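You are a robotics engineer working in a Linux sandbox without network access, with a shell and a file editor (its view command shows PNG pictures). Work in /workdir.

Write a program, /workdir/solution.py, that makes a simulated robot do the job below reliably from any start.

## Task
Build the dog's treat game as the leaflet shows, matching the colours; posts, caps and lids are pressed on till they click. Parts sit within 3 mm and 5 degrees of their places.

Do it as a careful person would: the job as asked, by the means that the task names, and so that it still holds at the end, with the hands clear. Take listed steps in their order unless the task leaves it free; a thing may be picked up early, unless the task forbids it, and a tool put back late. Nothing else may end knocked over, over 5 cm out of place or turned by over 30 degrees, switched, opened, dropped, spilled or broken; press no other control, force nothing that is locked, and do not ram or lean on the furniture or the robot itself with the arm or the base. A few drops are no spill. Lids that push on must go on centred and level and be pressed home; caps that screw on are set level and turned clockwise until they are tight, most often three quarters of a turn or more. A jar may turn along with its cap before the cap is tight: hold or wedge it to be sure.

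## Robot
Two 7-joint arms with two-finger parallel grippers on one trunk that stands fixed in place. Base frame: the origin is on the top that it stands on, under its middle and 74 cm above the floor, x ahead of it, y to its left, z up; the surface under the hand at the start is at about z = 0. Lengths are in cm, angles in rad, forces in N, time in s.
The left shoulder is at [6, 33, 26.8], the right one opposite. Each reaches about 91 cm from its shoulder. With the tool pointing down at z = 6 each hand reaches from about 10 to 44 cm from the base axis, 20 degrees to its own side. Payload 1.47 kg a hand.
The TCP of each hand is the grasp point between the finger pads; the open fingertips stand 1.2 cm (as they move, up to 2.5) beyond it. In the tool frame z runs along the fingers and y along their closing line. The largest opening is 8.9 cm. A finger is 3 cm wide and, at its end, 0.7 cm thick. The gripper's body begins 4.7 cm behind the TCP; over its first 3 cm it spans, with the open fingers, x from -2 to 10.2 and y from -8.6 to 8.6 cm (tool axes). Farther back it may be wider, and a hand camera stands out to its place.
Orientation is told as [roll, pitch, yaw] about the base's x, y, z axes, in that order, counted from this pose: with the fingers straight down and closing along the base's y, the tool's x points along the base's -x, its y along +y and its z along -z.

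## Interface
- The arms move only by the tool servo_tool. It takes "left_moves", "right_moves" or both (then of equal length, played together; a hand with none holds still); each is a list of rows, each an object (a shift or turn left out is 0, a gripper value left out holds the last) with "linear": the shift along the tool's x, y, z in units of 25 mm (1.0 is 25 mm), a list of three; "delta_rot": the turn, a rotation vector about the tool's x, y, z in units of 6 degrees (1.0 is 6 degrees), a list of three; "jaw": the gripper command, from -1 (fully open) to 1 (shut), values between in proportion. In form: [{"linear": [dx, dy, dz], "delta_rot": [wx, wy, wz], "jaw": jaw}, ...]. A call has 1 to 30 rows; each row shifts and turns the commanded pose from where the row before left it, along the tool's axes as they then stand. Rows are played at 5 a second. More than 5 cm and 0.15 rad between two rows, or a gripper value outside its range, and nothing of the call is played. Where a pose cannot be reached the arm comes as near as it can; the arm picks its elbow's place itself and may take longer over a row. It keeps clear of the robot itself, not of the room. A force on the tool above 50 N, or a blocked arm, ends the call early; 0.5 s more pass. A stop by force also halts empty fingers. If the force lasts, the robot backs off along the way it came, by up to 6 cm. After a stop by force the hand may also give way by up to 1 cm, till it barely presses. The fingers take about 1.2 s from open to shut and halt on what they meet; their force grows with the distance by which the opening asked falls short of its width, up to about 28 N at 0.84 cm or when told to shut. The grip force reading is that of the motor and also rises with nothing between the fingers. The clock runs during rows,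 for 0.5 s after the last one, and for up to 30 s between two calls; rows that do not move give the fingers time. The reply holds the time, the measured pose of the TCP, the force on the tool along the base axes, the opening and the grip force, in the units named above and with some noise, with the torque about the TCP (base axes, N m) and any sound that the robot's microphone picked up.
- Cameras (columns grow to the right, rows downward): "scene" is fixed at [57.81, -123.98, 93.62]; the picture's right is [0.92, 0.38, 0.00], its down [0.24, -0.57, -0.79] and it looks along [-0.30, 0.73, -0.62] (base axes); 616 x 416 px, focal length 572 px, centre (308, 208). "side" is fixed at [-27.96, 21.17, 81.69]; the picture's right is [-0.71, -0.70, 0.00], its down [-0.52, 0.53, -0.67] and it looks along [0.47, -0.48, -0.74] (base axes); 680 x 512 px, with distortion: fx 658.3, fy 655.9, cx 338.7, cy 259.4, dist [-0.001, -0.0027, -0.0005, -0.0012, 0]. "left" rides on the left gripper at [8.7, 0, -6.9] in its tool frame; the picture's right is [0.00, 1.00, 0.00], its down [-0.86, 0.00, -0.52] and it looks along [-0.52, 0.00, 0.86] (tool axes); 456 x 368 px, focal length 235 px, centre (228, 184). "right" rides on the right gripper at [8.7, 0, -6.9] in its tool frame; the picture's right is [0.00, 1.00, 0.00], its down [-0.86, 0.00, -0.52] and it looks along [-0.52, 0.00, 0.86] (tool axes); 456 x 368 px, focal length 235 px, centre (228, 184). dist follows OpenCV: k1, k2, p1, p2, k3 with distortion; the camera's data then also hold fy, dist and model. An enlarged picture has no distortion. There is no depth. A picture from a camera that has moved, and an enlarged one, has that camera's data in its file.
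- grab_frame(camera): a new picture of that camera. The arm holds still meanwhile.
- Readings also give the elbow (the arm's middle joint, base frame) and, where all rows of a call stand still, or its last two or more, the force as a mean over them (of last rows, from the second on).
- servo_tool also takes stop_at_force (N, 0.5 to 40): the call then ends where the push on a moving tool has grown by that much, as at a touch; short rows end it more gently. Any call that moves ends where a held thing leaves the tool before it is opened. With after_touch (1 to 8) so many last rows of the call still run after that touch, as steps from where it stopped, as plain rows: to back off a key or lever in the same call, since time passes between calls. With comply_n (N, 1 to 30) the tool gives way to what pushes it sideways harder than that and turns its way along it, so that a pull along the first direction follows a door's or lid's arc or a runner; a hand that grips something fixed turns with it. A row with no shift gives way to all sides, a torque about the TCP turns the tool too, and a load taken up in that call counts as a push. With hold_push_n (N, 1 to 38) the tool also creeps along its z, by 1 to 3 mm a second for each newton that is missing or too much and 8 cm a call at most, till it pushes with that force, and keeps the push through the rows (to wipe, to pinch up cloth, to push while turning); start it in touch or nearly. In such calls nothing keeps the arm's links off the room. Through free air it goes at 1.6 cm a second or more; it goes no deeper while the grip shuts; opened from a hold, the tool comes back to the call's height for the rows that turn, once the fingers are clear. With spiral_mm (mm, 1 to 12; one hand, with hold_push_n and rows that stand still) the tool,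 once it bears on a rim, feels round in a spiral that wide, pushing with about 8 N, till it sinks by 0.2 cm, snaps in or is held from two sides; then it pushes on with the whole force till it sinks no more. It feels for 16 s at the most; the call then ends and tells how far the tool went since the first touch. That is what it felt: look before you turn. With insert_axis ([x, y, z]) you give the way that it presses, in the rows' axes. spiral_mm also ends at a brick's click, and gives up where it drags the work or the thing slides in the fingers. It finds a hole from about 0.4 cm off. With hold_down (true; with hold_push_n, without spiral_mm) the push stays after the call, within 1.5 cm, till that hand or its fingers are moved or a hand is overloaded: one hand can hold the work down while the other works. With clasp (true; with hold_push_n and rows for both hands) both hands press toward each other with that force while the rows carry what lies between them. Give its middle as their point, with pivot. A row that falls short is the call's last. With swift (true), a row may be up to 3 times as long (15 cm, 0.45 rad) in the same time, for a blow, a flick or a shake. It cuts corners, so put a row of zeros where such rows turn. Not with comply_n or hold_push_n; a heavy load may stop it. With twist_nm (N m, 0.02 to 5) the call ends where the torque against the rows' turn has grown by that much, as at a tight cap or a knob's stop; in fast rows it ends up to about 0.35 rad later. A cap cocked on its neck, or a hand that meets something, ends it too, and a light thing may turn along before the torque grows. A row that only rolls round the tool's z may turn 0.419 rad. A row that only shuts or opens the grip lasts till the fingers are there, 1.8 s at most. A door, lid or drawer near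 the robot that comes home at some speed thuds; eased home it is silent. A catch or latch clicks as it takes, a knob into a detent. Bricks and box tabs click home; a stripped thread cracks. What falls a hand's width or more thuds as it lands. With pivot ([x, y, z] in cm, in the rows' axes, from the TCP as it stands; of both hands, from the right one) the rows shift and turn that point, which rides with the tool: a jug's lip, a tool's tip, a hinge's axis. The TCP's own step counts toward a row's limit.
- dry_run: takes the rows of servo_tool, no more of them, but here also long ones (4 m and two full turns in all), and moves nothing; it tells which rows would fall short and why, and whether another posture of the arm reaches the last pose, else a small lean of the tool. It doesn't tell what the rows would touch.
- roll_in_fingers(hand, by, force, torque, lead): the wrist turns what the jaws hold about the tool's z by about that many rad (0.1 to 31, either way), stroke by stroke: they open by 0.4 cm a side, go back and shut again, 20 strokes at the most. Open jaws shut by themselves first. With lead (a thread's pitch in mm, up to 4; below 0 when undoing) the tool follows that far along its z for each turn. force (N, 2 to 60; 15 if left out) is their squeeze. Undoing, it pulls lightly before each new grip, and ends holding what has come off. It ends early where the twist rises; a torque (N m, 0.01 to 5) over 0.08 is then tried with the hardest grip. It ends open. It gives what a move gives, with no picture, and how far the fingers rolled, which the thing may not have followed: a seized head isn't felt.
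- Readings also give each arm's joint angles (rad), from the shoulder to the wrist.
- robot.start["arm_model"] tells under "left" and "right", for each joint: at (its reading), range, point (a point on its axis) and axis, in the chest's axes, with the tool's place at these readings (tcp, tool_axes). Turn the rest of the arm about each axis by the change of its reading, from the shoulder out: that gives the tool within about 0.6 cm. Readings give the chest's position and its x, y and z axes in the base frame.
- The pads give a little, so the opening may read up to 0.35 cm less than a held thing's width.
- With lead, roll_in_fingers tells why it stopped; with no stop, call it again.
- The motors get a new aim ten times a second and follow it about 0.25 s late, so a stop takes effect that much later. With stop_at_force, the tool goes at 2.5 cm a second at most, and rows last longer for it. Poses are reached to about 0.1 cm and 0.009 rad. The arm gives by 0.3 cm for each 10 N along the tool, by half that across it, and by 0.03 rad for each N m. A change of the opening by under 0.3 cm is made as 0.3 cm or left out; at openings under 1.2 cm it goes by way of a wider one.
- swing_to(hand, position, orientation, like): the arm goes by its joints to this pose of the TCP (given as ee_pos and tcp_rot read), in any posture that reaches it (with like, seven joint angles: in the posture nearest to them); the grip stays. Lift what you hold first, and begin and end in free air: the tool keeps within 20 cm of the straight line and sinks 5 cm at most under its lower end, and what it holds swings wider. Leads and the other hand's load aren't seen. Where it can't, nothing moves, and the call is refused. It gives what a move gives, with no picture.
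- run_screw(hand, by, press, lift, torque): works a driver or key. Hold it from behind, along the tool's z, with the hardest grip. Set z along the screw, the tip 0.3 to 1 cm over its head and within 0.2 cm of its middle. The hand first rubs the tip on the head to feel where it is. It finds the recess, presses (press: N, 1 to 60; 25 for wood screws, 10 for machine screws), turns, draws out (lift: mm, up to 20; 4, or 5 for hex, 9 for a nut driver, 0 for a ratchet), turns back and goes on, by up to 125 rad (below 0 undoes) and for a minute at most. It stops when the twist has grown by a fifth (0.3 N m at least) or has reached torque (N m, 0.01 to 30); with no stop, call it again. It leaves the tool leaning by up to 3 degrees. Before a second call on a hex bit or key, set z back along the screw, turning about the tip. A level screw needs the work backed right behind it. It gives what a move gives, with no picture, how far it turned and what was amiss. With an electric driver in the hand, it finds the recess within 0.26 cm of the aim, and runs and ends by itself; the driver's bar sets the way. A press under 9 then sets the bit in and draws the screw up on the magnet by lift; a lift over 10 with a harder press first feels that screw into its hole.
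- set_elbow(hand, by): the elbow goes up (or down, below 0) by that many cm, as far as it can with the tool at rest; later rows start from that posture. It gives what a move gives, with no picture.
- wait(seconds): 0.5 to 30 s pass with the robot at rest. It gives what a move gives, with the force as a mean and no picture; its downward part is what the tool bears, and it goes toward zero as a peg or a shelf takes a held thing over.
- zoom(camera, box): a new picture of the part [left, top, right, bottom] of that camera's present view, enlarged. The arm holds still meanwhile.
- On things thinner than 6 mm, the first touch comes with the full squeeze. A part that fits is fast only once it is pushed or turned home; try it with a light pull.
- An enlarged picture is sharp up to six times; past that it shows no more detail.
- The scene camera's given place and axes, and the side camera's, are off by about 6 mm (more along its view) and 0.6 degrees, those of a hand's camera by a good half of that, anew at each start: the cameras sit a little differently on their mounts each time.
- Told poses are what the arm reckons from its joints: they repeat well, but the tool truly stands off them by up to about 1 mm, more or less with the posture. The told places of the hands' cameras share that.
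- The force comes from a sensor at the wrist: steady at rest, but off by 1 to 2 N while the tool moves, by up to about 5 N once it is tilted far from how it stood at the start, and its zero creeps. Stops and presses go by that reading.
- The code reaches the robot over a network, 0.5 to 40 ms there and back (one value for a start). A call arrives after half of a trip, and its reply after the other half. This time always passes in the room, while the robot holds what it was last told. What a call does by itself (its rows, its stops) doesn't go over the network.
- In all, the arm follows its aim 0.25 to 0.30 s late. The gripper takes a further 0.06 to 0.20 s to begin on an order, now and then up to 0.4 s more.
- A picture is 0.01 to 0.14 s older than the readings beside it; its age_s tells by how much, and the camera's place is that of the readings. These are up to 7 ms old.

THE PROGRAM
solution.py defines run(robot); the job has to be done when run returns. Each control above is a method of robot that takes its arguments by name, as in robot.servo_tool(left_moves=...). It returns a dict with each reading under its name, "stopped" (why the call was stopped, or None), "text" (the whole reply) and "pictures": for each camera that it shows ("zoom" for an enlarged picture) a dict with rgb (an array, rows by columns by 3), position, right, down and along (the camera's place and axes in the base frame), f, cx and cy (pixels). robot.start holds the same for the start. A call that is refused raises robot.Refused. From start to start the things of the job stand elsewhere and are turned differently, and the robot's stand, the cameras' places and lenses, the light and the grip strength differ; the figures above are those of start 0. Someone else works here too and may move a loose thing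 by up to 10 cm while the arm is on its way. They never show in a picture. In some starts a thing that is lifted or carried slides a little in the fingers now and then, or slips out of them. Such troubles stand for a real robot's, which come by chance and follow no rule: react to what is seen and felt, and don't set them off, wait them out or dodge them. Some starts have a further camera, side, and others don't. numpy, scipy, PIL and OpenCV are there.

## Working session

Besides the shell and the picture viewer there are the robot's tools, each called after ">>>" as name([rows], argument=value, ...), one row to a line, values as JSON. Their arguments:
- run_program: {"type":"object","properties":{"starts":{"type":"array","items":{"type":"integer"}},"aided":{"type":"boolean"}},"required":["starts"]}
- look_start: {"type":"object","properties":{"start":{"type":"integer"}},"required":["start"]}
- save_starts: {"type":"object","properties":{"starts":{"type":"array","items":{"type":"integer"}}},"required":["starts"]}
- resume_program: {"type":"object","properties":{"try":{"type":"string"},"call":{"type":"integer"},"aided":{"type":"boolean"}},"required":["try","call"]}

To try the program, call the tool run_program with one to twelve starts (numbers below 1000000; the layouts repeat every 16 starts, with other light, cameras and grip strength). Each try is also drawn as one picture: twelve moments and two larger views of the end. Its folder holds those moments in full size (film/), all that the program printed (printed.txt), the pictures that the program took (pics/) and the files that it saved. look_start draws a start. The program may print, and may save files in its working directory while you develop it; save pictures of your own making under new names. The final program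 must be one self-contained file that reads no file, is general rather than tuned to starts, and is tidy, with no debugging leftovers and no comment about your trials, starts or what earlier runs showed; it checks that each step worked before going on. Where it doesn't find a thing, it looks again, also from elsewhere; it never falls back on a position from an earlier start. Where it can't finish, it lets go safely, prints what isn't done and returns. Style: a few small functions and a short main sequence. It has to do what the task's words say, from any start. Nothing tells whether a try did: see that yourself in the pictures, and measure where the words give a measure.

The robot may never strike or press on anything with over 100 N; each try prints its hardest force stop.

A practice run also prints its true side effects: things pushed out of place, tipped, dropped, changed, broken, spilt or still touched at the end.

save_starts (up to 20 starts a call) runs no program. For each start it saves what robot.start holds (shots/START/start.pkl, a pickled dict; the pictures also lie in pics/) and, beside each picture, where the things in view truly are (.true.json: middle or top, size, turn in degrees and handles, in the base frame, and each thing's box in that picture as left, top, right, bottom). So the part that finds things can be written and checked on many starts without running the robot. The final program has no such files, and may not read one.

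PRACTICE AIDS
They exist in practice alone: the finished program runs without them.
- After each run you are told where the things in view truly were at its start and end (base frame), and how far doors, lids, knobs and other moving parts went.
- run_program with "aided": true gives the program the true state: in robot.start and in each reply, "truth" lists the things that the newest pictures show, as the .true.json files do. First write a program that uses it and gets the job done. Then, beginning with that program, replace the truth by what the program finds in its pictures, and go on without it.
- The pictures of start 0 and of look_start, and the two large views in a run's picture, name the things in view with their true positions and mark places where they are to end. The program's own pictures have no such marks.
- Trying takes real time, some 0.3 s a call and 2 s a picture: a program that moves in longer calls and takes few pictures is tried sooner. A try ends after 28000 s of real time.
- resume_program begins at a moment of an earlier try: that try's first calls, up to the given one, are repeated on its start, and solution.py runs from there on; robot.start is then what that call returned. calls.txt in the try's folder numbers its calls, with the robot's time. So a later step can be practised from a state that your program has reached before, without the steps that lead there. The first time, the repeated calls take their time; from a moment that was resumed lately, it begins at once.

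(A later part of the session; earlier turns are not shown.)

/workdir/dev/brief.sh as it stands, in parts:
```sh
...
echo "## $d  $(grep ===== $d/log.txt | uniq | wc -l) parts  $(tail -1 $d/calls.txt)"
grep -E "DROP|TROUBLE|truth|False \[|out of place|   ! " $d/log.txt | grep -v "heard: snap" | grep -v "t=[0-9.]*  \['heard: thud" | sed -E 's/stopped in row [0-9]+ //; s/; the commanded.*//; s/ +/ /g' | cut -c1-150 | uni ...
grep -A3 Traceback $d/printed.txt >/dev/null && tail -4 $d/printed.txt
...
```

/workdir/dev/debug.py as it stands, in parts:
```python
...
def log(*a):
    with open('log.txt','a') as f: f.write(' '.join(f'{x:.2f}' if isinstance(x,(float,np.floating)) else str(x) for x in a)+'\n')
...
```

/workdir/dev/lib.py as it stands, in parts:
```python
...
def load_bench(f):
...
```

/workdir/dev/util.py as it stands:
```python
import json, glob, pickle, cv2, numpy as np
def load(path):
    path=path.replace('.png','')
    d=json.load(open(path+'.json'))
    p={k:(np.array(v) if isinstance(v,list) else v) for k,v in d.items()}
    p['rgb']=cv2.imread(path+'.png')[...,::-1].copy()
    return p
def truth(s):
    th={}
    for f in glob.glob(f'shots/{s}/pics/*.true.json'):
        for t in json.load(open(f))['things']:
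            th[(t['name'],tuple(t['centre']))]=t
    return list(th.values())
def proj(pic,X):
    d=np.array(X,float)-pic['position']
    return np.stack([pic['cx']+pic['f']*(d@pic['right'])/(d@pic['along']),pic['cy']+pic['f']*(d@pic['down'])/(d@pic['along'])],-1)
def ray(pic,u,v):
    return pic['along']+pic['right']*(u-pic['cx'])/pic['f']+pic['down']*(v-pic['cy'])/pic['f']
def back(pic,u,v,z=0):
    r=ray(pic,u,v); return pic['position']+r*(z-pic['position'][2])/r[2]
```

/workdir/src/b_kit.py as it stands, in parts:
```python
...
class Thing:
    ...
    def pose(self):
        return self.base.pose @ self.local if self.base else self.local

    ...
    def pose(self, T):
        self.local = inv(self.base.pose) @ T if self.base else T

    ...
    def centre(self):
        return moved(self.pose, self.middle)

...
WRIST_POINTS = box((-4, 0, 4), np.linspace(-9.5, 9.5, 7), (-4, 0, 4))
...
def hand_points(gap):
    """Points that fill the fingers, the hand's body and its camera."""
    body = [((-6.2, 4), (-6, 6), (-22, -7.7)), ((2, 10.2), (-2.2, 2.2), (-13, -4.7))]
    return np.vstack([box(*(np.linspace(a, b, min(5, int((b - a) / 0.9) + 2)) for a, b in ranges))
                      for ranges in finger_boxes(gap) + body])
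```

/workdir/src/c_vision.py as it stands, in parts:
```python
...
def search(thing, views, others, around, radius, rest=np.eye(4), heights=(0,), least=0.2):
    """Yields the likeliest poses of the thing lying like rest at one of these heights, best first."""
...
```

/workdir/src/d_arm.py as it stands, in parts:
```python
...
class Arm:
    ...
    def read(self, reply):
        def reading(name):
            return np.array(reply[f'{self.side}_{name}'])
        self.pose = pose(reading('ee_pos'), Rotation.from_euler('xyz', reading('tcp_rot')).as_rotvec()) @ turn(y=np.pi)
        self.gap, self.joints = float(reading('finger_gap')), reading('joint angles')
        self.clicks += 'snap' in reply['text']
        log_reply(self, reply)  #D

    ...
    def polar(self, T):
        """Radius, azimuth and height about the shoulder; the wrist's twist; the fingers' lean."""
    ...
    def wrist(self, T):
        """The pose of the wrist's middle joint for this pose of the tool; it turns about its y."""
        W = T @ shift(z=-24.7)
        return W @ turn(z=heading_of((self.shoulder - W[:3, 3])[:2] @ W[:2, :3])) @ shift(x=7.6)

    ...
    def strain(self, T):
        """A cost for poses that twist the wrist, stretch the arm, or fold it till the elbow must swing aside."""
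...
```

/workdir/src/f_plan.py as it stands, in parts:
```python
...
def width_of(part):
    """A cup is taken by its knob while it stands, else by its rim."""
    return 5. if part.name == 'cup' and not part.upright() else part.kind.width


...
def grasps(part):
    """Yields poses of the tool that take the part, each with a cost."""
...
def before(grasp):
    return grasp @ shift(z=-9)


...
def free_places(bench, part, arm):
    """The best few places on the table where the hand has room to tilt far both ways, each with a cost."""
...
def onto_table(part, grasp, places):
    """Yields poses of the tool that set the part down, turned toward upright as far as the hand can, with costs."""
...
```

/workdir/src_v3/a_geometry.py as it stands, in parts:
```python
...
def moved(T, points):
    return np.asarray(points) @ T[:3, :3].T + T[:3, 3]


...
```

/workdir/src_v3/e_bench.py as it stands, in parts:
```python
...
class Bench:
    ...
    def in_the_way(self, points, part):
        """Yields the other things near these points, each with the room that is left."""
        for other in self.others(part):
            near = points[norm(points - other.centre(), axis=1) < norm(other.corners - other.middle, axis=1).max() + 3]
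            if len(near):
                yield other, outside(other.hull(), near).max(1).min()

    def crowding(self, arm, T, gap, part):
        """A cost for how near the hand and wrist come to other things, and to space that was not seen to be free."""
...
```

```bash
cd /workdir && cat > dev/t10.py <<'EOF'
exec(open('/workdir/dev/lib.py').read())
b,p,tr=load_bench(sys.argv[1])
for a in b.arms: a.mishaps=[]
if len(sys.argv)>2: exec(sys.argv[2])
print(p,p.centre(),p.pose[:3,2],[ (a.side,a.parked) for a in b.arms])
for arm in b.arms:
  rows=[]; w=width_of(p); pl=free_places(b,p,arm)
  print(arm.side,'places',[(np.round(arm.polar(T)[[0,1,3]],1).tolist(),round(c)) for T,c in pl[:4]])
  for T,c in grasps(p):
    s=arm.strain(T); cr=max(b.crowding(arm,X,w+2,p) for X in (T,before(T))) if s<np.inf else np.inf
    rows.append((c+s+cr,c,s,cr,T))
  print('  ',len(rows),'grasps;',sum(r[2]<np.inf for r in rows),'unstrained')
  for tot,c,s,cr,T in sorted(rows,key=lambda r:r[0])[:6]:
    if tot<np.inf:
        pts=np.vstack([moved(T,hand_points(w+2)),moved(arm.wrist(T),WRIST_POINTS)])
        rel=[m+arm.strain(R)+b.crowding(arm,R,w+1,p) for R,m in onto_table(p,T,pl)]
        print(f'   {c:.1f} {s:.1f} crowd {cr:.1f} rel {min(rel+[np.inf]):.1f}',arm.polar(T),[(str(o),round(float(r),1)) for o,r in b.in_the_way(pts,p) if r<1])
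EOF
python3 dev/t10.py runs/024_start77/trouble4.pkl; python3 dev/t10.py runs/024_start74/trouble7.pkl; awk "/DROP green cup/{c++} c>=1" runs/024_start67/log.txt | grep -E "DROP|TROUBLE|truth|^plan|BLOCK|set down" | sed -E 's/stopped in row/row/; s/; the commanded.*//; s/ +/ /g' | cut -c1-140 | head -70
```

```text
yellow cap [ 24.18 -17.83   3.36] [-0.  0. -1.] [('left', False), ('right', True)]
left places [([36.0, -0.7, 1.3], 11), ([36.0, -1.3, 1.3], 11), ([36.0, -0.7, -1.3], 12), ([36.0, -1.3, -1.3], 12)]
   44 grasps; 33 unstrained
   5.2 2.5 crowd 9.0 rel 33.7 [54.15 -1.24  5.44 -1.29  0.5   0.14] [('board', 0.2), ('yellow post', 0.2), ('tube', 0.7)]
   3.0 0.4 crowd 44.7 rel 50.0 [54.09 -1.23  5.35 -1.3   0.29  0.08] [('board', 0.2), ('yellow post', -0.3), ('tube', 0.5), ('tube', 0.4)]
   6.0 1.1 crowd 41.9 rel 50.6 [54.17 -1.24  5.45  1.85  0.58  0.17] [('board', 0.2), ('yellow post', 0.4), ('tube', -0.1), ('tube', 0.9)]
   7.5 1.3 crowd 41.8 rel 50.9 [54.21 -1.24  5.4   1.85  0.72  0.21] [('board', 0.2), ('yellow post', 0.7), ('tube', 0.9)]
   9.0 1.5 crowd 50.2 rel 33.9 [54.25 -1.24  5.29  1.85  0.86  0.25] [('board', 0.1), ('yellow post', 0.7)]
   10.5 1.6 crowd 62.0 rel 32.1 [54.27 -1.25  5.12  1.86  1.01  0.3 ] [('board', 0.1), ('yellow post', 0.8)]
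right places [([42.0, 1.3, -1.3], 5), ([49.0, 1.3, -1.3], 6), ([49.0, 1.3, 1.3], 6), ([36.0, 1.3, -1.3], 6)]
   44 grasps; 27 unstrained
   10.5 0.6 crowd 105.7 rel 25.5 [23.79  0.74  5.11 -1.7  -1.04  0.13] [('board', 0.1), ('red post', -0.1), ('tube', -0.3)]
   9.0 0.6 crowd 108.8 rel 26.2 [23.78  0.73  5.28 -1.69 -0.89  0.11] [('board', 0.1), ('red post', -0.4), ('tube', -0.4)]
   7.5 0.6 crowd 113.9 rel 44.5 [23.76  0.73  5.39 -1.69 -0.74  0.09] [('board', 0.2), ('red post', -0.8), ('tube', -0.4), ('red cap', 0.4)]
   5.2 0.4 crowd 119.4 rel 27.1 [23.74  0.72  5.45  1.46 -0.52  0.06] [('board', 0.2), ('red post', -0.9), ('tube', -0.3), ('red cap', -0.5)]
   3.0 0.4 crowd 123.7 rel 43.6 [23.71  0.71  5.35  1.47 -0.3   0.03] [('board', 0.2), ('red post', -0.9), ('tube', -0.8), ('red cap', -0.6)]
   4.5 0.6 crowd 123.4 rel 43.9 [23.73  0.72  5.43 -1.68 -0.45  0.05] [('board', 0.2), ('red post', -0.9), ('yellow post', 0.4), ('tube', -0.4), ('red cap', -0.6)]
green cup [ 19.52 -25.76   3.83] [-0.25 -0.94 -0.23] [('left', False), ('right', True)]
left places [([49.0, -0.7, 0.0], 4), ([49.0, -0.6, -0.0], 5), ([36.0, -1.0, 1.3], 5), ([36.0, -1.0, -1.3], 5)]
   16 grasps; 10 unstrained
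   3.0 5.2 crowd 118.0 rel 26.4 [60.08 -1.34  4.97 -0.49  0.14  0.26] [('board', 0.1), ('blue post', 0.8), ('tube', -1.1), ('yellow cap', 0.5), ('blue cap', 0.6), ('orange lid', -0.2)]
   1.5 2.1 crowd 123.1 rel 26.0 [59.86 -1.34  5.03 -0.5   0.07  0.13] [('board', 0.3), ('yellow post', 0.4), ('blue post', 0.8), ('tube', -1.1), ('yellow cap', -0.1), ('blue cap', 0.5), ('orange lid', -0.2)]
   3.0 6.5 crowd 119.6 rel 26.3 [60.08 -1.34  4.97  2.65  0.14  0.26] [('board', 0.1), ('blue post', 0.8), ('tube', 0.7), ('tube', -1.1), ('blue cap', 0.6), ('orange lid', 0.5), ('orange lid', -0.2)]
   0.0 1.8 crowd 163.1 rel 25.7 [59.67 -1.34  5.06  2.64  0.   -0.  ] [('board', 0.6), ('yellow post', -0.1), ('tube', 0.6), ('tube', -1.1), ('red cap', 0.7), ('yellow cap', -0.9), ('orange lid', 0.3), ('orange lid', -0.0)]
   1.5 3.5 crowd 160.4 rel 26.0 [59.86 -1.34  5.03  2.65  0.07  0.13] [('board', 0.3), ('yellow post', 0.4), ('blue post', 0.8), ('tube', 0.5), ('tube', -1.1), ('yellow cap', -0.3), ('blue cap', 0.5), ('orange lid', 0.2), ('orange lid', -0.2)]
   0.0 0.8 crowd 192.6 rel 25.7 [59.67 -1.34  5.06 -0.5   0.    0.  ] [('board', 0.6), ('yellow post', -0.1), ('tube', -0.1), ('tube', -1.1), ('yellow cap', -0.8), ('orange lid', 0.5), ('orange lid', -0.0)]
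right places [([42.0, 0.6, 1.3], 5), ([42.0, 0.5, 1.3], 5), ([36.0, 1.3, -1.3], 5), ([42.0, 1.0, -1.3], 5)]
   16 grasps; 4 unstrained
   1.5 4.8 crowd 206.8 rel 26.9 [16.01  0.54  5.07 -2.37 -0.1   0.11] [('board', 0.4), ('yellow post', -0.7), ('tube', -1.0), ('tube', -1.1), ('yellow cap', -0.9), ('orange lid', 0.8), ('orange lid', -0.2)]
   1.5 3.8 crowd 241.1 rel 26.9 [16.01  0.54  5.07  0.77 -0.1   0.11] [('board', 0.4), ('red post', -0.1), ('yellow post', -0.5), ('tube', 0.3), ('tube', -1.1), ('red cap', -0.5), ('yellow cap', -0.9), ('orange lid', 0.3), ('orange lid', -0.2)]
   3.0 1.1 crowd 249.5 rel 27.2 [16.21  0.55  5.06 -2.38 -0.21  0.22] [('board', 0.2), ('yellow post', -1.3), ('tube', -1.0), ('tube', -1.1), ('yellow cap', -0.7), ('orange lid', -0.5), ('orange lid', -0.3)]
   3.0 0.1 crowd 323.0 rel 27.2 [16.21  0.55  5.06  0.76 -0.21  0.22] [('board', 0.2), ('red post', -0.6), ('yellow post', -1.3), ('tube', -0.9), ('tube', -1.1), ('red cap', -0.8), ('yellow cap', -0.7), ('orange lid', 0.1), ('orange lid', -0.3)]
DROP green cup 18 [42.58 -4.79 23.31]
TROUBLE 6 t=1056.6 green cup test drop
 truth green cup [-0.07 0.23 0.12] 112 110
plan green cup left 37.10 False [51.77 -1.4 3.35 -0.02 -0. -0.15] [49. -0.32 3.35 -0. -0. -0.15]
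TROUBLE 7 t=1099.1 green cup no hand can move it
 truth green cup [-0.07 0.2 0.14] 112 109
plan green cup right 72.69 False [17.33 1.04 3.35 0.69 -0.09 0.12] [49. 1.3 3.35 -1.3 0.14 0.04]
plan green cup right 59.82 False [17.17 1.03 3.19 0.68 -0.09 0.12] [49. 1.3 3.34 -1.3 0.14 0.04]
TROUBLE 8 t=1160.6 green cup row 1 (right hand): the arm was blocked
TROUBLE 9 t=1169.7 green cup row 4 (right hand): the arm was blocked (forearm on something outside)
 truth green cup [-0.05 0.04 0.13] 112 109
plan green cup left 57.89 False [51.96 -1.4 3.34 0.01 0. -0.15] [42. -0.32 3.34 -1.3 -0.14 -0.04]
plan green cup left 44.85 False [51.83 -1.4 3.11 -0.03 -0. -0.15] [42. -0.32 3.33 -1.3 -0.14 -0.04]
set down [-0.07 -0.03 -0.24] [ 0.49 0.21 -0.2 2.45 0.42 0.48 -1.7 ]
plan green cup left 29.15 False [42.08 -0.33 3.3 -1.29 -0. 0. ] [42. -0.32 3.3 -1.3 -0. 0. ]
plan green cup left 19.25 False [42.34 -0.33 3.08 -1.34 -0. 0. ] [42. -0.32 3.31 -1.3 -0. 0. ]
set down [-0.01 -0.02 -0.31] [ 0.48 0.22 -0.15 2.43 0.07 0.5 -1.35]
plan green cup left 29.15 False [41.98 -0.32 3.3 -1.3 0. -0. ] [42. -0.32 3.3 -1.3 0. 0. ]
plan green cup left 19.22 False [41.98 -0.32 3.09 -1.31 -0. -0. ] [42. -0.32 3.31 -1.3 -0. 0. ]
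set down [ 0.03 -0.02 -0.22] [ 0.48 0.22 -0.16 2.43 0.07 0.5 -1.35]
plan green cup left 29.15 False [41.99 -0.32 3.3 -1.3 0. 0. ] [42. -0.32 3.3 -1.3 0. 0. ]
plan green cup left 19.21 False [42.03 -0.32 3.08 -1.3 -0. -0. ] [42. -0.32 3.31 -1.3 -0. 0. ]
set down [ 0.09 -0.05 -0.2 ] [ 0.49 0.22 -0.16 2.43 0.08 0.5 -1.35]
plan green cup left 29.15 False [41.99 -0.32 3.3 -1.3 -0. 0. ] [42. -0.32 3.3 -1.3 -0. 0. ]
plan green cup left 19.21 False [42.09 -0.32 3.08 -1.3 -0. -0. ] [42. -0.32 3.31 -1.3 -0. 0. ]
set down [-0.09 -0.04 -0.18] [ 0.49 0.22 -0.16 2.43 0.07 0.5 -1.35]
plan green cup left 29.15 False [42. -0.32 3.3 -1.3 0. 0. ] [42. -0.32 3.3 -1.3 0. 0. ]
plan green cup left 19.21 False [41.79 -0.32 3.09 -1.28 0. -0. ] [42. -0.32 3.31 -1.3 0. 0. ]
set down [ 0.07 -0.03 -0.24] [ 0.5 0.22 -0.17 2.44 0.08 0.48 -1.36]
TROUBLE 10 t=1410.5 green cup it did not stand up
 truth green cup [-0.11 0.05 0.02] 117 115
plan green cup left 37.40 False [42.2 -0.33 3.18 -1.27 0.29 0.09] [49. -0.18 3.18 1.3 -0.29 0.08]
plan green cup left 27.44 False [42.2 -0.33 2.91 -1.3 0.29 0.08] [49. -0.18 3.19 1.3 -0.29 0.08]
set down [ 0.05 -0.06 -0.26] [ 0.27 0.47 -0.19 2.04 0.51 0.82 0.82]
plan green cup left 15.58 False [49.07 -0.17 3.03 1.31 -0.5 0.14] [49. -0.18 3.17 0. -0. -1.05]
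plan green cup left 5.55 False [49.14 -0.18 2.83 1.3 -0.5 0.14] [49. -0.18 3.17 0. -0. -1.05]
set down [-0.01 -0.01 -0.26] [ 2.67 -0.97 -2.49 2.59 0.07 -1.31 -0.59]
plan green cup left 15.73 False [50.21 -0.18 6.02 -1.23 -0.15 -0.04] [42. -0.32 5.98 -1.3 -0.15 -0.04]
TROUBLE 11 t=1540.8 green cup the left hand fell short of its aim
 truth green cup [-0.06 0.03 -0.03] 0 2
plan green cup left 6.04 True [49.42 -0.18 5.8 0.66 0. 0. ] [56.85 -0.54 7.67 1.48 0. 0. ]
plan green cup left -3.21 True [49.46 -0.18 5.73 0.63 -0. -0. ] [56.85 -0.54 7.68 1.48 0. 0. ]
plan green cup left 2.10 True [24.4 -1.64 5.7 1.13 0. 0. ] [49.03 -0.64 7.68 1.58 -0. -0. ]
plan green cup left -7.95 True [23.96 -1.61 5.72 0.89 0. 0. ] [49.03 -0.64 7.68 1.58 -0. -0. ]
DROP green cup 10 [19.27 0.7 23.24]
TROUBLE 12 t=1640.6 green cup test drop
 truth green cup [-0.02 0.1 -0.03] 117 117
plan green cup left 29.60 False [21.45 -1.51 3.3 -0.07 -0. -0. ] [49. -0.32 3.3 -0. -0. -0. ]
plan green cup left 19.77 False [21.38 -1.51 3.1 -0.07 0. -0. ] [49. -0.32 3.31 -0. -0. -0. ]
set down [ 0.05 -0.07 -0.2 ] [ 0.54 0.39 -0.22 2.17 0.15 0.58 -0.1 ]
plan green cup left 15.33 False [49.81 -0.32 3.03 0. -0. 0.52] [49. -0.32 3.16 0. -0. -1.05]
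plan green cup left 5.33 False [49.68 -0.32 2.84 0.05 -0.03 0.52] [49. -0.32 3.17 0. -0. -1.05]
set down [ 0.02 0.02 -0.2 ] [ 0.08 0.81 0.24 2.6 0.03 -1.29 -0.19]
plan green cup left 2.00 True [50.29 -0.32 6. -0.01 0. 0.15] [49.02 -0.64 7.82 1.45 -0.13 0.02]
plan green cup left -8.00 True [49.46 -0.32 5.9 0.12 -0.02 0.15] [49.02 -0.64 7.82 1.45 -0.13 0.02]
plan green cup left 1.56 True [38.54 -1.1 5.78 -0.07 -0. 0. ] [41.91 -0.78 7.7 1.59 -0. 0. ]
plan green cup left -8.42 True [38.45 -1.11 5.7 -0.06 -0. 0. ] [41.91 -0.78 7.7 1.59 -0. 0. ]
DROP green cup 10 [28.61 -0.01 23.35]
TROUBLE 13 t=1827.5 green cup test drop
 truth green cup [-0.07 0.07 0.04] 117 113
plan green cup left 62.90 False [44.15 -1.05 2.83 -0.18 -0.16 -0.89] [49. -1.3 3.73 -0. -0. 0.67]
plan green cup left 53.44 False [43.99 -1.05 2.65 -0.18 -0.16 -0.89] [49. -1.3 3.74 -0. -0. 0.67]
TROUBLE 14 t=1871.8 green cup row 8 (left hand): the force on the tool changed by as much as was asked
 truth green cup [-0.03 0.08 0.09] 117 113
plan green cup right 67.30 False [35.25 0.9 2.83 -2.14 -0.76 0.49] [49. 1.3 3.73 0. -0. 0.67]
plan green cup right 55.11 False [35.15 0.9 2.62 -2.14 -0.76 0.48] [49. 1.3 3.74 0. -0. 0.67]
TROUBLE 15 t=1928.4 green cup row 8 (right hand): the force on the tool changed by as much as was asked
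 truth green cup [-0.13 -0.04 -0.04] 117 117
plan green cup right 70.03 False [35.16 0.9 2.68 -2.14 -0.89 0.56] [49. 1.3 3.87 0. -0. 0.52]
plan green cup right 61.19 False [35.27 0.91 2.57 -2.14 -0.88 0.57] [49. 1.3 3.87 0. -0. 0.52]
```

```bash
cd /workdir && cat > dev/s2.py <<'EOF'
import sys,re,glob
for d in sorted(glob.glob(f'runs/{sys.argv[1]}_start*')):
    L=open(d+'/log.txt').read().split('\n'); cur=None; out=[]
    for i,l in enumerate(L):
        if l.startswith('TROUBLE'):
            w='D' if 'test drop' in l else 'S' if 'slipped' in l else 'F' if 'force on' in l else 'B' if 'blocked' in l else 'N' if 'no hand' in l else 'short' if 'fell short' in l else 'x'
            name=re.search(r't=[\d.]+ (\w+ (?:post|cap|lid|cup)|tube|None)',l).group(1)
            if name!=cur: out.append('\n   '+name+':'); cur=name
            out.append(w)
        elif cur and l.startswith('    truth'): out.append('@'+l.split()[-1]+('b' if float(re.search(r'\[\s*\S+\s+\S+\s+(\S+?)\s*\]',L[i-1]).group(1))>3.2 and l.split()[-1]!='0' else ''))
        elif cur and l.startswith('last look'):
            p=[x for x in L[i-3:i] if x.startswith('plan')]
            if p: m=re.search(r'(left|right) (\S+) (True|False)',p[-1]); out.append(f"{m.group(1)[0]}{float(m.group(2))+10:.0f}{m.group(3)[0]}")
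        elif cur and l.startswith('BLOCKER'): out.append('BLK')
        elif l.startswith('=====') and cur and cur not in l: cur=None
    print(d[-7:],*out)
EOF
python3 dev/s2.py 024
```

```text
start67 
   yellow post: D @88 l30F l0T 
   tube: D @79 x @106 @95 l38F l2T 
   red cap: short @1b 
   orange lid: D @6b l2T l26F l1T 
   green cup: D @110 N @109 r70F B B @109 l55F l29F l29F l29F l29F l29F x @115 l37F l16F short @2 l7T l2T D @117 l30F l15F l2T l2T D @113 l63F F @113 r65F F @117 r71F F @117 l73F F @112 l81F F @113 r79F F @117 r85F F
start68 
   red post: D @91 r28F r15F r0T 
   yellow post: D @90 r67F r16F r0T 
   tube: D @89 r67F F @90 r70F F @90 r74F F @89 r41F F @90 r43F r18F F @95 r23F F @95 r25F r14F r0T r1T D @103b @91b r14F r1T S @96 r24F r15F x @95 r19F r2T 
   yellow cap: x @1 r1T 
   orange lid: D @178 r56F S @177 r31F r12F S @178 r31F S @178 r31F S @177 r31F r24F r24F r24F r31F r24F x @90 r24F r24F r31F r24F r24F r24F x @90 r24F r24F r24F r24F r24F r24F x
start69 
   yellow post: D @90 l23F S @90 l12F l1T short @0 
   blue post: D @89 r45F F @90 r47F F @90 F @90 r49F S @89 r53F x @90 r58F r13F r43F r34F r15F r0T 
   tube: D @90 BLK r7F r52F r2T r2T 
   orange lid: D @2 r1T r2T D @179 F @178 r64F r12F r1T
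start71 
   red post: S @91 r35F r13F x @89 r43F F @89 r43F F @90 r51F F @90 r54F S @88 r53F r0T 
   yellow post: D @91b r17F r0T 
   blue post: D @90b r33F r13F r0T 
   red cap: D @90 r13F r1T 
   orange lid: D @178 r31F r24F l12F l1T l3T D @1 r1T x @41b r7F r1T
start72 
   yellow post: D @0 r1T 
   tube: D @107 @8b @102b @95 r30F S @95 r31F r13F r0T 
   yellow cap: D @1 r1T 
   orange lid: D @178 r61F r12F r1T 
   green cup: D @116 r18F x @116 r18F r2T S @2 r1T r3T r1T D @0 r2T
start73 
   red post: D @90 BLK x @90 BLK x @90 l13F l42F l33F l14F l0T 
   yellow post: D @90 l16F l1T S @88 l12F l1T 
   blue post: x @91 r33F D @90 r26F r13F S @89 r13F r0T 
   orange lid: S @2 r1T
start74 
   yellow post: x @88b r17F r0T 
   blue post: D @90 l16F l2T short @0 
   tube: D @4b @95 r13F r1T 
   orange lid: D @179 r30F r11F r1T 
   green cup: D @103b N @88b short @88b short @72b short @87b short @87b short @72b short
start77 
   yellow cap: D @78b N @111b N @178b N @127b N @177b x @176b x @180b x
```

```bash
cd /workdir && grep -B18 "TROUBLE 1 " runs/024_start74/log.txt | grep -v search | cut -c1-180; grep -E "^t=(17[5-9]|18[0-9]|19[0-9])\." runs/024_start74/moves.txt | sed -E 's/ q=.*el=\[[^]]*\]//' | cut -c1-130; for x in "74 3" "69 3" "67 4" "67 11"; do set -- $x; t=$(grep "TROUBLE $2 " runs/024_start$1/log.txt | sed -E 's/.*t=([0-9.]+).*/\1/'); echo "## $x"; grep -B3 "TROUBLE $2 " runs/024_start$1/log.txt | cut -c1-150; grep -B2 "^t=$t " runs/024_start$1/moves.txt | cut -c1-290; done
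```

```text
fit#12 t=168.5 board 0.00 [ 23.82 -22.94   1.53] -80.91
over [ 0.71 -0.71  0.  ] [-0.13  1.73  5.69] [4.42 4.18 0.16]
dipped [ 0.71 -0.71  0.  ] [-3.12  1.72 -4.28] [4.5  4.99 0.24]
righted [ 0.71 -0.71  0.  ] [ 2.59 -0.74 -4.34] [ 0.12 -0.5   0.27]
lowered [ 0.71 -0.71  0.  ] [-1.23  0.13 -8.81] [ 0.55  0.14 -0.23]
orient yellow post [ 0.2   0.03 -0.02  0.  ]
fit#13 t=189.8 yellow post 0.75 [ 27.62 -22.67  19.89] 95.51 [-0.44 -0.07 12.27][ 0.14  1.82 -3.35] [-0.51 -0.02 12.27][-0.1   2.04 -2.04]
fit#14 t=189.8 board 0.98 [ 23.82 -22.93   1.53] -80.91
fit#15 t=189.8 board 0.00 [ 23.82 -22.93   1.53] -80.90
over [-0.71 -0.71  0.  ] [3.02 2.64 5.02] [ 4.49 -4.41 -0.13]
dipped [-0.71 -0.71  0.  ] [ 2.99  3.06 -3.77] [ 4.49 -4.41 -0.13]
righted [-0.71 -0.71  0.  ] [-2.66 -0.56 -4.5 ] [0.34 0.19 0.15]
lowered [-0.71 -0.71  0.  ] [ 0.61 -0.41 -9.03] [ 0.13 -0.11  0.14]
pressed 22 -1.76 0
pressed 32 -1.74 0
pressed 40 -1.88 0
fit#16 t=218.6 board 0.89 [ 23.82 -22.91   1.51] -80.87
fit#17 t=218.6 yellow post 0.31 [ 27.42 -22.58   6.93] 104.56
TROUBLE 1 t=218.6 yellow post it does not sit in its place
t=175.4 right p=[28.45, -21.34, 14.74] F=[0.3, -0.3, -0.8] gap=3.0  []
t=179.7 right p=[27.86, -22.06, 14.57] F=[0.4, -0.2, -0.9] gap=3.0  []
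t=182.1 right p=[27.89, -22.29, 14.15] F=[0.0, -0.6, 0.6] gap=3.0 stopped in row 9 (right hand): the force on the tool changed by 
t=184.2 right p=[27.6, -22.51, 26.15] F=[0.5, -0.3, -0.8] gap=3.0  []
t=188.7 right p=[27.6, -22.45, 26.17] F=[0.4, -0.3, -1.0] gap=3.0  []
t=189.8 right p=[27.6, -22.45, 26.17] F=[0.3, -0.3, -1.0] gap=3.0  []
t=192.6 right p=[28.49, -22.75, 17.16] F=[0.3, -0.2, -0.9] gap=3.0  []
t=193.8 right p=[28.58, -22.76, 15.68] F=[0.3, -0.1, -1.0] gap=3.0  []
t=196.3 right p=[28.54, -22.77, 14.8] F=[0.3, -0.4, -0.8] gap=3.0  []
## 74 3
fit#36 t=525.6 board 0.93 [ 23.8  -22.95   1.49] -80.84
fit#37 t=525.6 blue post 0.90 [ 29.27 -31.81   6.87] 98.66
error blue post [-0.03  0.02 -0.01] [-0.07  0.25 -0.5 ]
TROUBLE 3 t=527.0 blue post the left hand fell short of its aim
t=524.5 left p=[29.34, -31.76, 21.29] F=[-0.3, 0.3, -0.9] gap=1.32 q=[1.281, 0.93, -0.147, 0.702, 0.115, 1.515, -0.227] el=[14.31, 7.69, 40.2]  []
t=525.6 left p=[29.31, -31.78, 21.3] F=[0.1, 0.5, -0.4] gap=1.32 q=[1.281, 0.93, -0.147, 0.7, 0.115, 1.515, -0.227] el=[14.31, 7.69, 40.2]  []
t=527.0 left p=[29.25, -31.73, 23.99] F=[-0.1, 0.5, -0.3] gap=1.32 q=[1.258, 1.031, -0.134, 0.436, 0.113, 1.674, -0.215] el=[15.18, 6.79, 37.39]  []
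## 69 3
dipped [0.71 0.71 0.  ] [-1.76 -1.47  0.58] [-4.33  4.26  0.13]
righted [0.71 0.71 0.  ] [1.12 1.24 0.69] [ 0.09 -0.26  0.14]
lowered [0.71 0.71 0.  ] [ -0.59   0.79 -13.86] [ 0.48 -0.02 -0.09]
TROUBLE 3 t=371.7 yellow post the left hand fell short of its aim
t=368.4 left p=[34.82, -23.25, 12.74] F=[-1.5, 5.4, 11.5] gap=2.99 q=[1.267, 0.653, -0.234, 1.433, 0.171, 1.068, 1.025] el=[13.69, 12.48, 47.0]  []
t=369.9 left p=[34.79, -23.26, 12.75] F=[0.1, 0.4, -0.1] gap=4.11 q=[1.267, 0.653, -0.232, 1.431, 0.169, 1.07, 1.025] el=[13.69, 12.48, 47.0]  []
t=371.7 left p=[34.87, -22.97, 20.37] F=[-0.4, 0.7, -0.2] gap=4.11 q=[1.26, 0.576, -0.236, 1.337, 0.143, 1.23, 1.04] el=[13.41, 14.1, 48.61]  []
## 67 4
pressed 22 0.11 0
   ! t=662.8  ['heard: snap']
pressed 32 -0.01 1
TROUBLE 4 t=664.2 red cap the left hand fell short of its aim
t=659.8 left p=[55.06, -4.42, 16.3] F=[-0.2, 0.7, 2.0] gap=1.29 q=[0.457, 0.572, 0.258, 1.459, -0.154, 1.134, 0.764] el=[23.49, 22.89, 48.71] stopped in row 18 (left hand): the force on the tool changed by as much as was asked; the commanded pose now lies on the row's line, as far along as
t=662.8 left p=[55.08, -4.64, 16.18] F=[-7.9, 5.0, 25.8] gap=1.32 q=[0.459, 0.574, 0.258, 1.463, -0.157, 1.122, 0.768] el=[23.5, 22.8, 48.71]  ['heard: snap']
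t=664.2 left p=[55.01, -4.19, 20.32] F=[0.5, 0.1, 0.5] gap=1.29 q=[0.457, 0.534, 0.26, 1.403, -0.141, 1.225, 0.754] el=[22.71, 23.3, 49.52]  []
## 67 11
no reach left 3.83 [49.34 -0.17  6.05 -1.17 -0.28 -0.11] [57.19 -0.53  7.97 -2.45 -0.2   0.24] False
no reach left 5.06 [49.48 -0.18  5.75 -2.74  0.01  0.  ] [56.88 -0.54  7.67  1.48 -0.01  0.  ] True
no reach left 5.30 [49.48 -0.18  5.76 -1.17 -0.    0.01] [56.88 -0.54  7.67  1.48  0.01  0.  ] True
TROUBLE 11 t=1540.8 green cup the left hand fell short of its aim
t=1534.2 left p=[55.48, 25.57, 14.96] F=[0.4, 0.1, 0.7] gap=3.89 q=[0.344, 0.698, -0.482, 1.365, -2.639, -1.162, 1.51] el=[27.9, 27.72, 46.29]  ['hardest press of base, trunk or arm so far: 82 N', 'stops so far: 3']
t=1538.5 left p=[55.48, 25.57, 14.96] F=[0.5, 0.1, 0.6] gap=3.89 q=[0.344, 0.698, -0.482, 1.365, -2.639, -1.162, 1.51] el=[27.9, 27.72, 46.29]  ['hardest press of base, trunk or arm so far: 82 N', 'stops so far: 3']
t=1540.8 left p=[55.28, 25.56, 32.94] F=[0.4, 0.1, 0.5] gap=3.89 q=[0.044, 0.723, 0.093, 0.714, -3.053, -1.656, 1.873] el=[29.21, 31.51, 45.3]  ['hardest press of base, trunk or arm so far: 82 N', 'stops so far: 3']
```

```bash
cd /workdir && wc -l src/*.py && cat src/a_geometry.py src/b_kit.py
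```

```text
   85 src/a_geometry.py
  180 src/b_kit.py
  264 src/c_vision.py
  171 src/d_arm.py
  196 src/e_bench.py
  130 src/f_plan.py
  295 src/g_steps.py
 1321 total
"""Builds the dog's treat game: posts, tubes, caps, lids and cups, in the leaflet's order.

Lengths are in cm, angles in rad. A pose is a 4 x 4 matrix.
"""
from dataclasses import dataclass
from functools import lru_cache
from itertools import product

import cv2
import numpy as np
from numpy.linalg import inv, norm
from scipy.optimize import least_squares
from scipy.spatial import ConvexHull
from scipy.spatial.transform import Rotation


# ---------------------------------------------------------------- geometry

def pose(position=(0, 0, 0), turn=(0, 0, 0)):
    """The pose with this position and this rotation vector."""
    T = np.eye(4)
    T[:3, :3], T[:3, 3] = Rotation.from_rotvec(turn).as_matrix(), position
    return T


def shift(x=0., y=0., z=0.):
    return pose((x, y, z))


def turn(x=0., y=0., z=0.):
    return pose(turn=(x, y, z))


def turn_of(T):
    return Rotation.from_matrix(T[:3, :3]).as_rotvec()


def heading_of(direction):
    return np.arctan2(direction[1], direction[0])


def moved(T, points):
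    return np.asarray(points) @ T[:3, :3].T + T[:3, 3]


def unlike(A, B):
    """How much two poses differ: 1 for 15 cm, or for 20 degrees."""
    return norm((A - B)[:3, 3]) / 15 + norm((A - B)[:3, :3]) / 0.5


def wrap(angle):
    return (angle + np.pi) % (2 * np.pi) - np.pi


def box(xs, ys, zs):
    return np.array(list(product(xs, ys, zs)), float)


def lathe(*rings, n=36):
    """Points on circles about z, each given as (radius, height)."""
    a = np.arange(n) * 2 * np.pi / n
    return np.vstack([np.c_[r * np.cos(a), r * np.sin(a), np.full(n, z)] for r, z in rings])


def faces_of(points):
    """The planes that bound the points' convex hull."""
    return np.unique(ConvexHull(points).equations.round(3), axis=0)


def outside(faces, points):
    """How far each point lies outside each plane."""
    return points @ faces[:, :3].T + faces[:, 3]


def hides(faces, eye, points):
    """Whether that convex solid is in the way from the eye to each point."""
    a, b = outside(faces, eye), outside(faces, points)
    crossing = a / (a - b + 1e-12)
    return np.where(a >= b, crossing, 0).max(1) < np.minimum(np.where(a < b, crossing, 1).min(1), 1)


def hand_pose(position, heading, tilt=0.):
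    """Fingers down, the camera's side toward heading; tilt leans the fingers that way."""
    return pose(position, (0, 0, heading)) @ turn(x=np.pi) @ turn(y=tilt)



# ---------------------------------------------------------------- the kit and the hand
# A part's frame has its origin in the middle of its foot, z up and x along its slot or pins.
# The board's x runs along the row of sockets.

SOCKETS = {'red': -9.6, 'yellow': 0., 'blue': 9.6}
SOCKET_ROW, WELL_ROW, BOARD_TOP = 4., -4.32, 2.7


@dataclass
class Kind:
    symmetry: int           # turns about z that leave it the same; 0 for a round one
    width: float = 0.       # between the fingers
    grip: float = 0.        # height down to which the fingertips take it
    seat: float = 0.        # height of its foot in the finished game
    depth: float = 0.       # how far it sinks from the first touch to there
    edge: float = 0.        # from its axis to the edge that goes in first; below 0 if it goes over its mate
    hover: float = 0.       # from this far above, the camera sees it and its place apart
    press_gap: float = 0.   # opening of the fingertips that press it home; 0 if it does not click
    most_tilt: float = 0.8  # of the hand that puts it in
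    on_side: float = 90.    # its tilt, in degrees, when it has fallen over


KINDS = {
    'board': Kind(1),
    'post': Kind(2, 3.0, 9.0, 0.9, 1.8, 2.12, 12., 1.3),
    'tube': Kind(2, 4.4, 6.6, 4.1, 2.65, 0., 7.5),
    'cap': Kind(4, 3.8, 0.25, 11.7, 1.2, -2.2, 6.5, 1.3, most_tilt=0.65),
    'lid': Kind(0, 5.0, 0.25, 13.05, 1.05, -2.25, 8.5, 2.2, most_tilt=0.35),
    'cup': Kind(0, 1.86, 3.3, 1.9, 0.8, 2.5, 11., most_tilt=0.95, on_side=115.),
}


@dataclass
class Piece:
    """A convex solid, or a hole in one, whose outline is looked for in the pictures."""
    corners: np.ndarray
    colour: str
    hole: bool = False
    shows: tuple = (True, False)    # whether it shows on a standing thing (True), on a lying one (False)


def square(half, *heights):
    return box((-half, half), (-half, half), heights)


def board_pieces(colour):
    pieces = [Piece(box((-14.5, 14.5), (-8.5, 8.5), (0.3, BOARD_TOP)), colour)]
    for name, x in SOCKETS.items():
        pieces += [Piece(square(half, BOARD_TOP) + (x, SOCKET_ROW, 0), name, hole)
                   for half, hole in ((2.2, False), (1.56, True))]
        pieces.append(Piece(lathe((2.63, BOARD_TOP)) + (x, WELL_ROW, 0), 'pale', hole=True))
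    return pieces


def tube_pieces(colour):
    bosses = [moved(shift(z=6.5) @ turn(y=side * np.pi / 2), lathe((0.8, 2.15), (0.8, 3.1))) for side in (1, -1)]
    return [Piece(lathe((2.2, 0), (2.2, 0.8)), colour), Piece(lathe((2.2, 0), (2.2, 10)), colour, shows=(False,)),
            Piece(lathe((1.93, 10)), colour, hole=True, shows=(True,)),
            *[Piece(corners, colour, shows=(True,)) for corners in (lathe((2.2, 10)), *bosses)]]


SHAPES = {
    'board': board_pieces,
    'post': lambda colour: [Piece(square(1.486, 0.01, 11.99), colour)],
    'tube': tube_pieces,
    'cap': lambda colour: [Piece(square(1.885, 0.01, 1.99), colour)],
    'lid': lambda colour: [Piece(lathe((2.5, 0), (2.5, 1.5)), colour)],
    'cup': lambda colour: [Piece(lathe((2.5, 0), (2.5, 1.2), (1.7, 3.1)), colour),
                           Piece(lathe((0.93, 3), (0.93, 4.6)), colour)],
}


def marks(name):
    """What the outline does not tell: a face's normal, points on a hollow in it and points beside them."""
    if name == 'post':
        cuts = [((0, 0, 1), box((-1.2, -0.9, 0.9, 1.2), [0], [12]))]
        cuts += [((x, 0, 0), box([1.5 * x], [0], (10.4, 10.8, 11.2, 11.6))) for x in (1, -1)]
        return [(normal, np.vstack([cut, cut]), np.vstack([cut + (0, 1, 0), cut - (0, 1, 0)])) for normal, cut in cuts]
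    if name == 'cap':
        ring = np.vstack([moved(turn(z=i * np.pi / 2), box([1], (-0.6, 0, 0.6), [0])) for i in range(4)])
        return [((0, 0, -1), 1.3 * ring, 1.72 * ring)]
    return [((0, 0, -1), lathe((1.95, 0)), lathe((2.36, 0)))] if name == 'lid' else []


class Thing:
    def __init__(self, name, colour, place=None):
        self.name, self.colour, self.kind = name, colour, KINDS[name]
        self.pieces = SHAPES[name](colour)
        self.corners = np.vstack([piece.corners for piece in self.pieces])
        self.middle, self.height = (self.corners.min(0) + self.corners.max(0)) / 2, self.corners[:, 2].max()
        pins = box((-4.5, 4.5), (0,), (6.5,)) if name == 'tube' else self.corners[:0]
        self.faces = faces_of(np.vstack([self.corners, pins]))
        self.place = None if place is None else shift(*place, self.kind.seat)   # on the board
        self.local = self.base = None   # once it is built in, its base is the board and it moves with that
        self.taken_from = None          # its pose when it was last picked up
        self.presses, self.clicked, self.done = 0, False, False

    def __str__(self):
        return self.name if self.name in ('board', 'tube') else f'{self.colour} {self.name}'

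    @property
    def pose(self):
        return self.base.pose @ self.local if self.base else self.local

    @pose.setter
    def pose(self, T):
        self.local = inv(self.base.pose) @ T if self.base else T

    def rest_on(self, base):
        self.base, self.pose = base, self.pose

    def centre(self):
        return moved(self.pose, self.middle)

    def upright(self):
        return self.pose[2, 2] > 0.9

    def lowest(self):
        return moved(self.pose, self.corners)[:, 2].min()

    def rests(self):
        """Poses in which it can lie on the table, with its middle over the origin."""
        tilts = (0, self.kind.on_side, 180)[:3 if self.name == 'cup' else 2]
        poses = [turn(x=np.radians(tilt)) @ shift(*-self.middle) for tilt in tilts]
        return [shift(z=-moved(T, self.corners)[:, 2].min()) @ T for T in poses]

    def settle(self, tolerance):
        """Lays it flat on the table or the board, if it is within that angle of a pose in which it can lie."""
        up = self.pose[2, :3]
        side = np.pi / 2 * round(heading_of(up) / (np.pi / 2)) if self.name in ('post', 'cap') else heading_of(up)
        ups = [moved(turn(z=side) @ turn(y=tilt), (0, 0, 1)) for tilt in np.radians((0, self.kind.on_side, 180))]
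        axis = np.cross(max(ups, key=up.dot), up)
        if norm(axis) < tolerance:
            self.pose = self.pose @ shift(*self.middle) @ turn(*axis) @ shift(*-self.middle)
        level = 0 if self.lowest() < 2 else BOARD_TOP
        if self.lowest() < level + 0.9:
            self.pose = shift(z=level - self.lowest()) @ self.pose

    def hull(self):
        return self.faces @ inv(self.pose)


def parts_in_order():
    sockets = [(colour, (x, SOCKET_ROW)) for colour, x in SOCKETS.items()]
    between = [(x / 2, SOCKET_ROW) for x in SOCKETS.values() if x]
    return ([Thing('post', *socket) for socket in sockets] + [Thing('tube', 'pale', place) for place in between]
            + [Thing('cap', *socket) for socket in sockets] + [Thing('lid', 'orange', place) for place in between]
            + [Thing('cup', 'green', (x, WELL_ROW)) for x in SOCKETS.values()])


def alike(part, T):
    """The poses in which the part would look the same as at T."""
    n = part.kind.symmetry or 48
    return [T @ turn(z=2 * np.pi * i / n) for i in range(n)]


def tip_depth(gap):
    """How far the fingertips stand beyond the TCP."""
    return np.interp(gap, (1.8, 3.8, 5, 6.5, 8.9), (2.5, 2.4, 2.26, 1.97, 1.2))


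def finger_boxes(gap):
    """The fingers as ranges of x, y and z in the tool's frame."""
    y, tip = gap / 2, tip_depth(gap)
    one = [((-1.5, 1.5), (y, y + 0.8), (tip - 1.7, tip)), ((-1.5, 1.5), (y, y + 1.9), (tip - 4.2, tip - 1.7)),
           ((-2, 2), (y, y + 4.2), (-8, tip - 4.7))]
    return one + [(xs, (-ys[1], -ys[0]), zs) for xs, ys, zs in one]


WRIST_POINTS = box((-4, 0, 4), np.linspace(-9.5, 9.5, 7), (-4, 0, 4))


@lru_cache
def hand_points(gap):
    """Points that fill the fingers, the hand's body and its camera."""
    body = [((-6.2, 4), (-6, 6), (-22, -7.7)), ((2, 10.2), (-2.2, 2.2), (-13, -4.7))]
    return np.vstack([box(*(np.linspace(a, b, min(5, int((b - a) / 0.9) + 2)) for a, b in ranges))
                      for ranges in finger_boxes(gap) + body])
```

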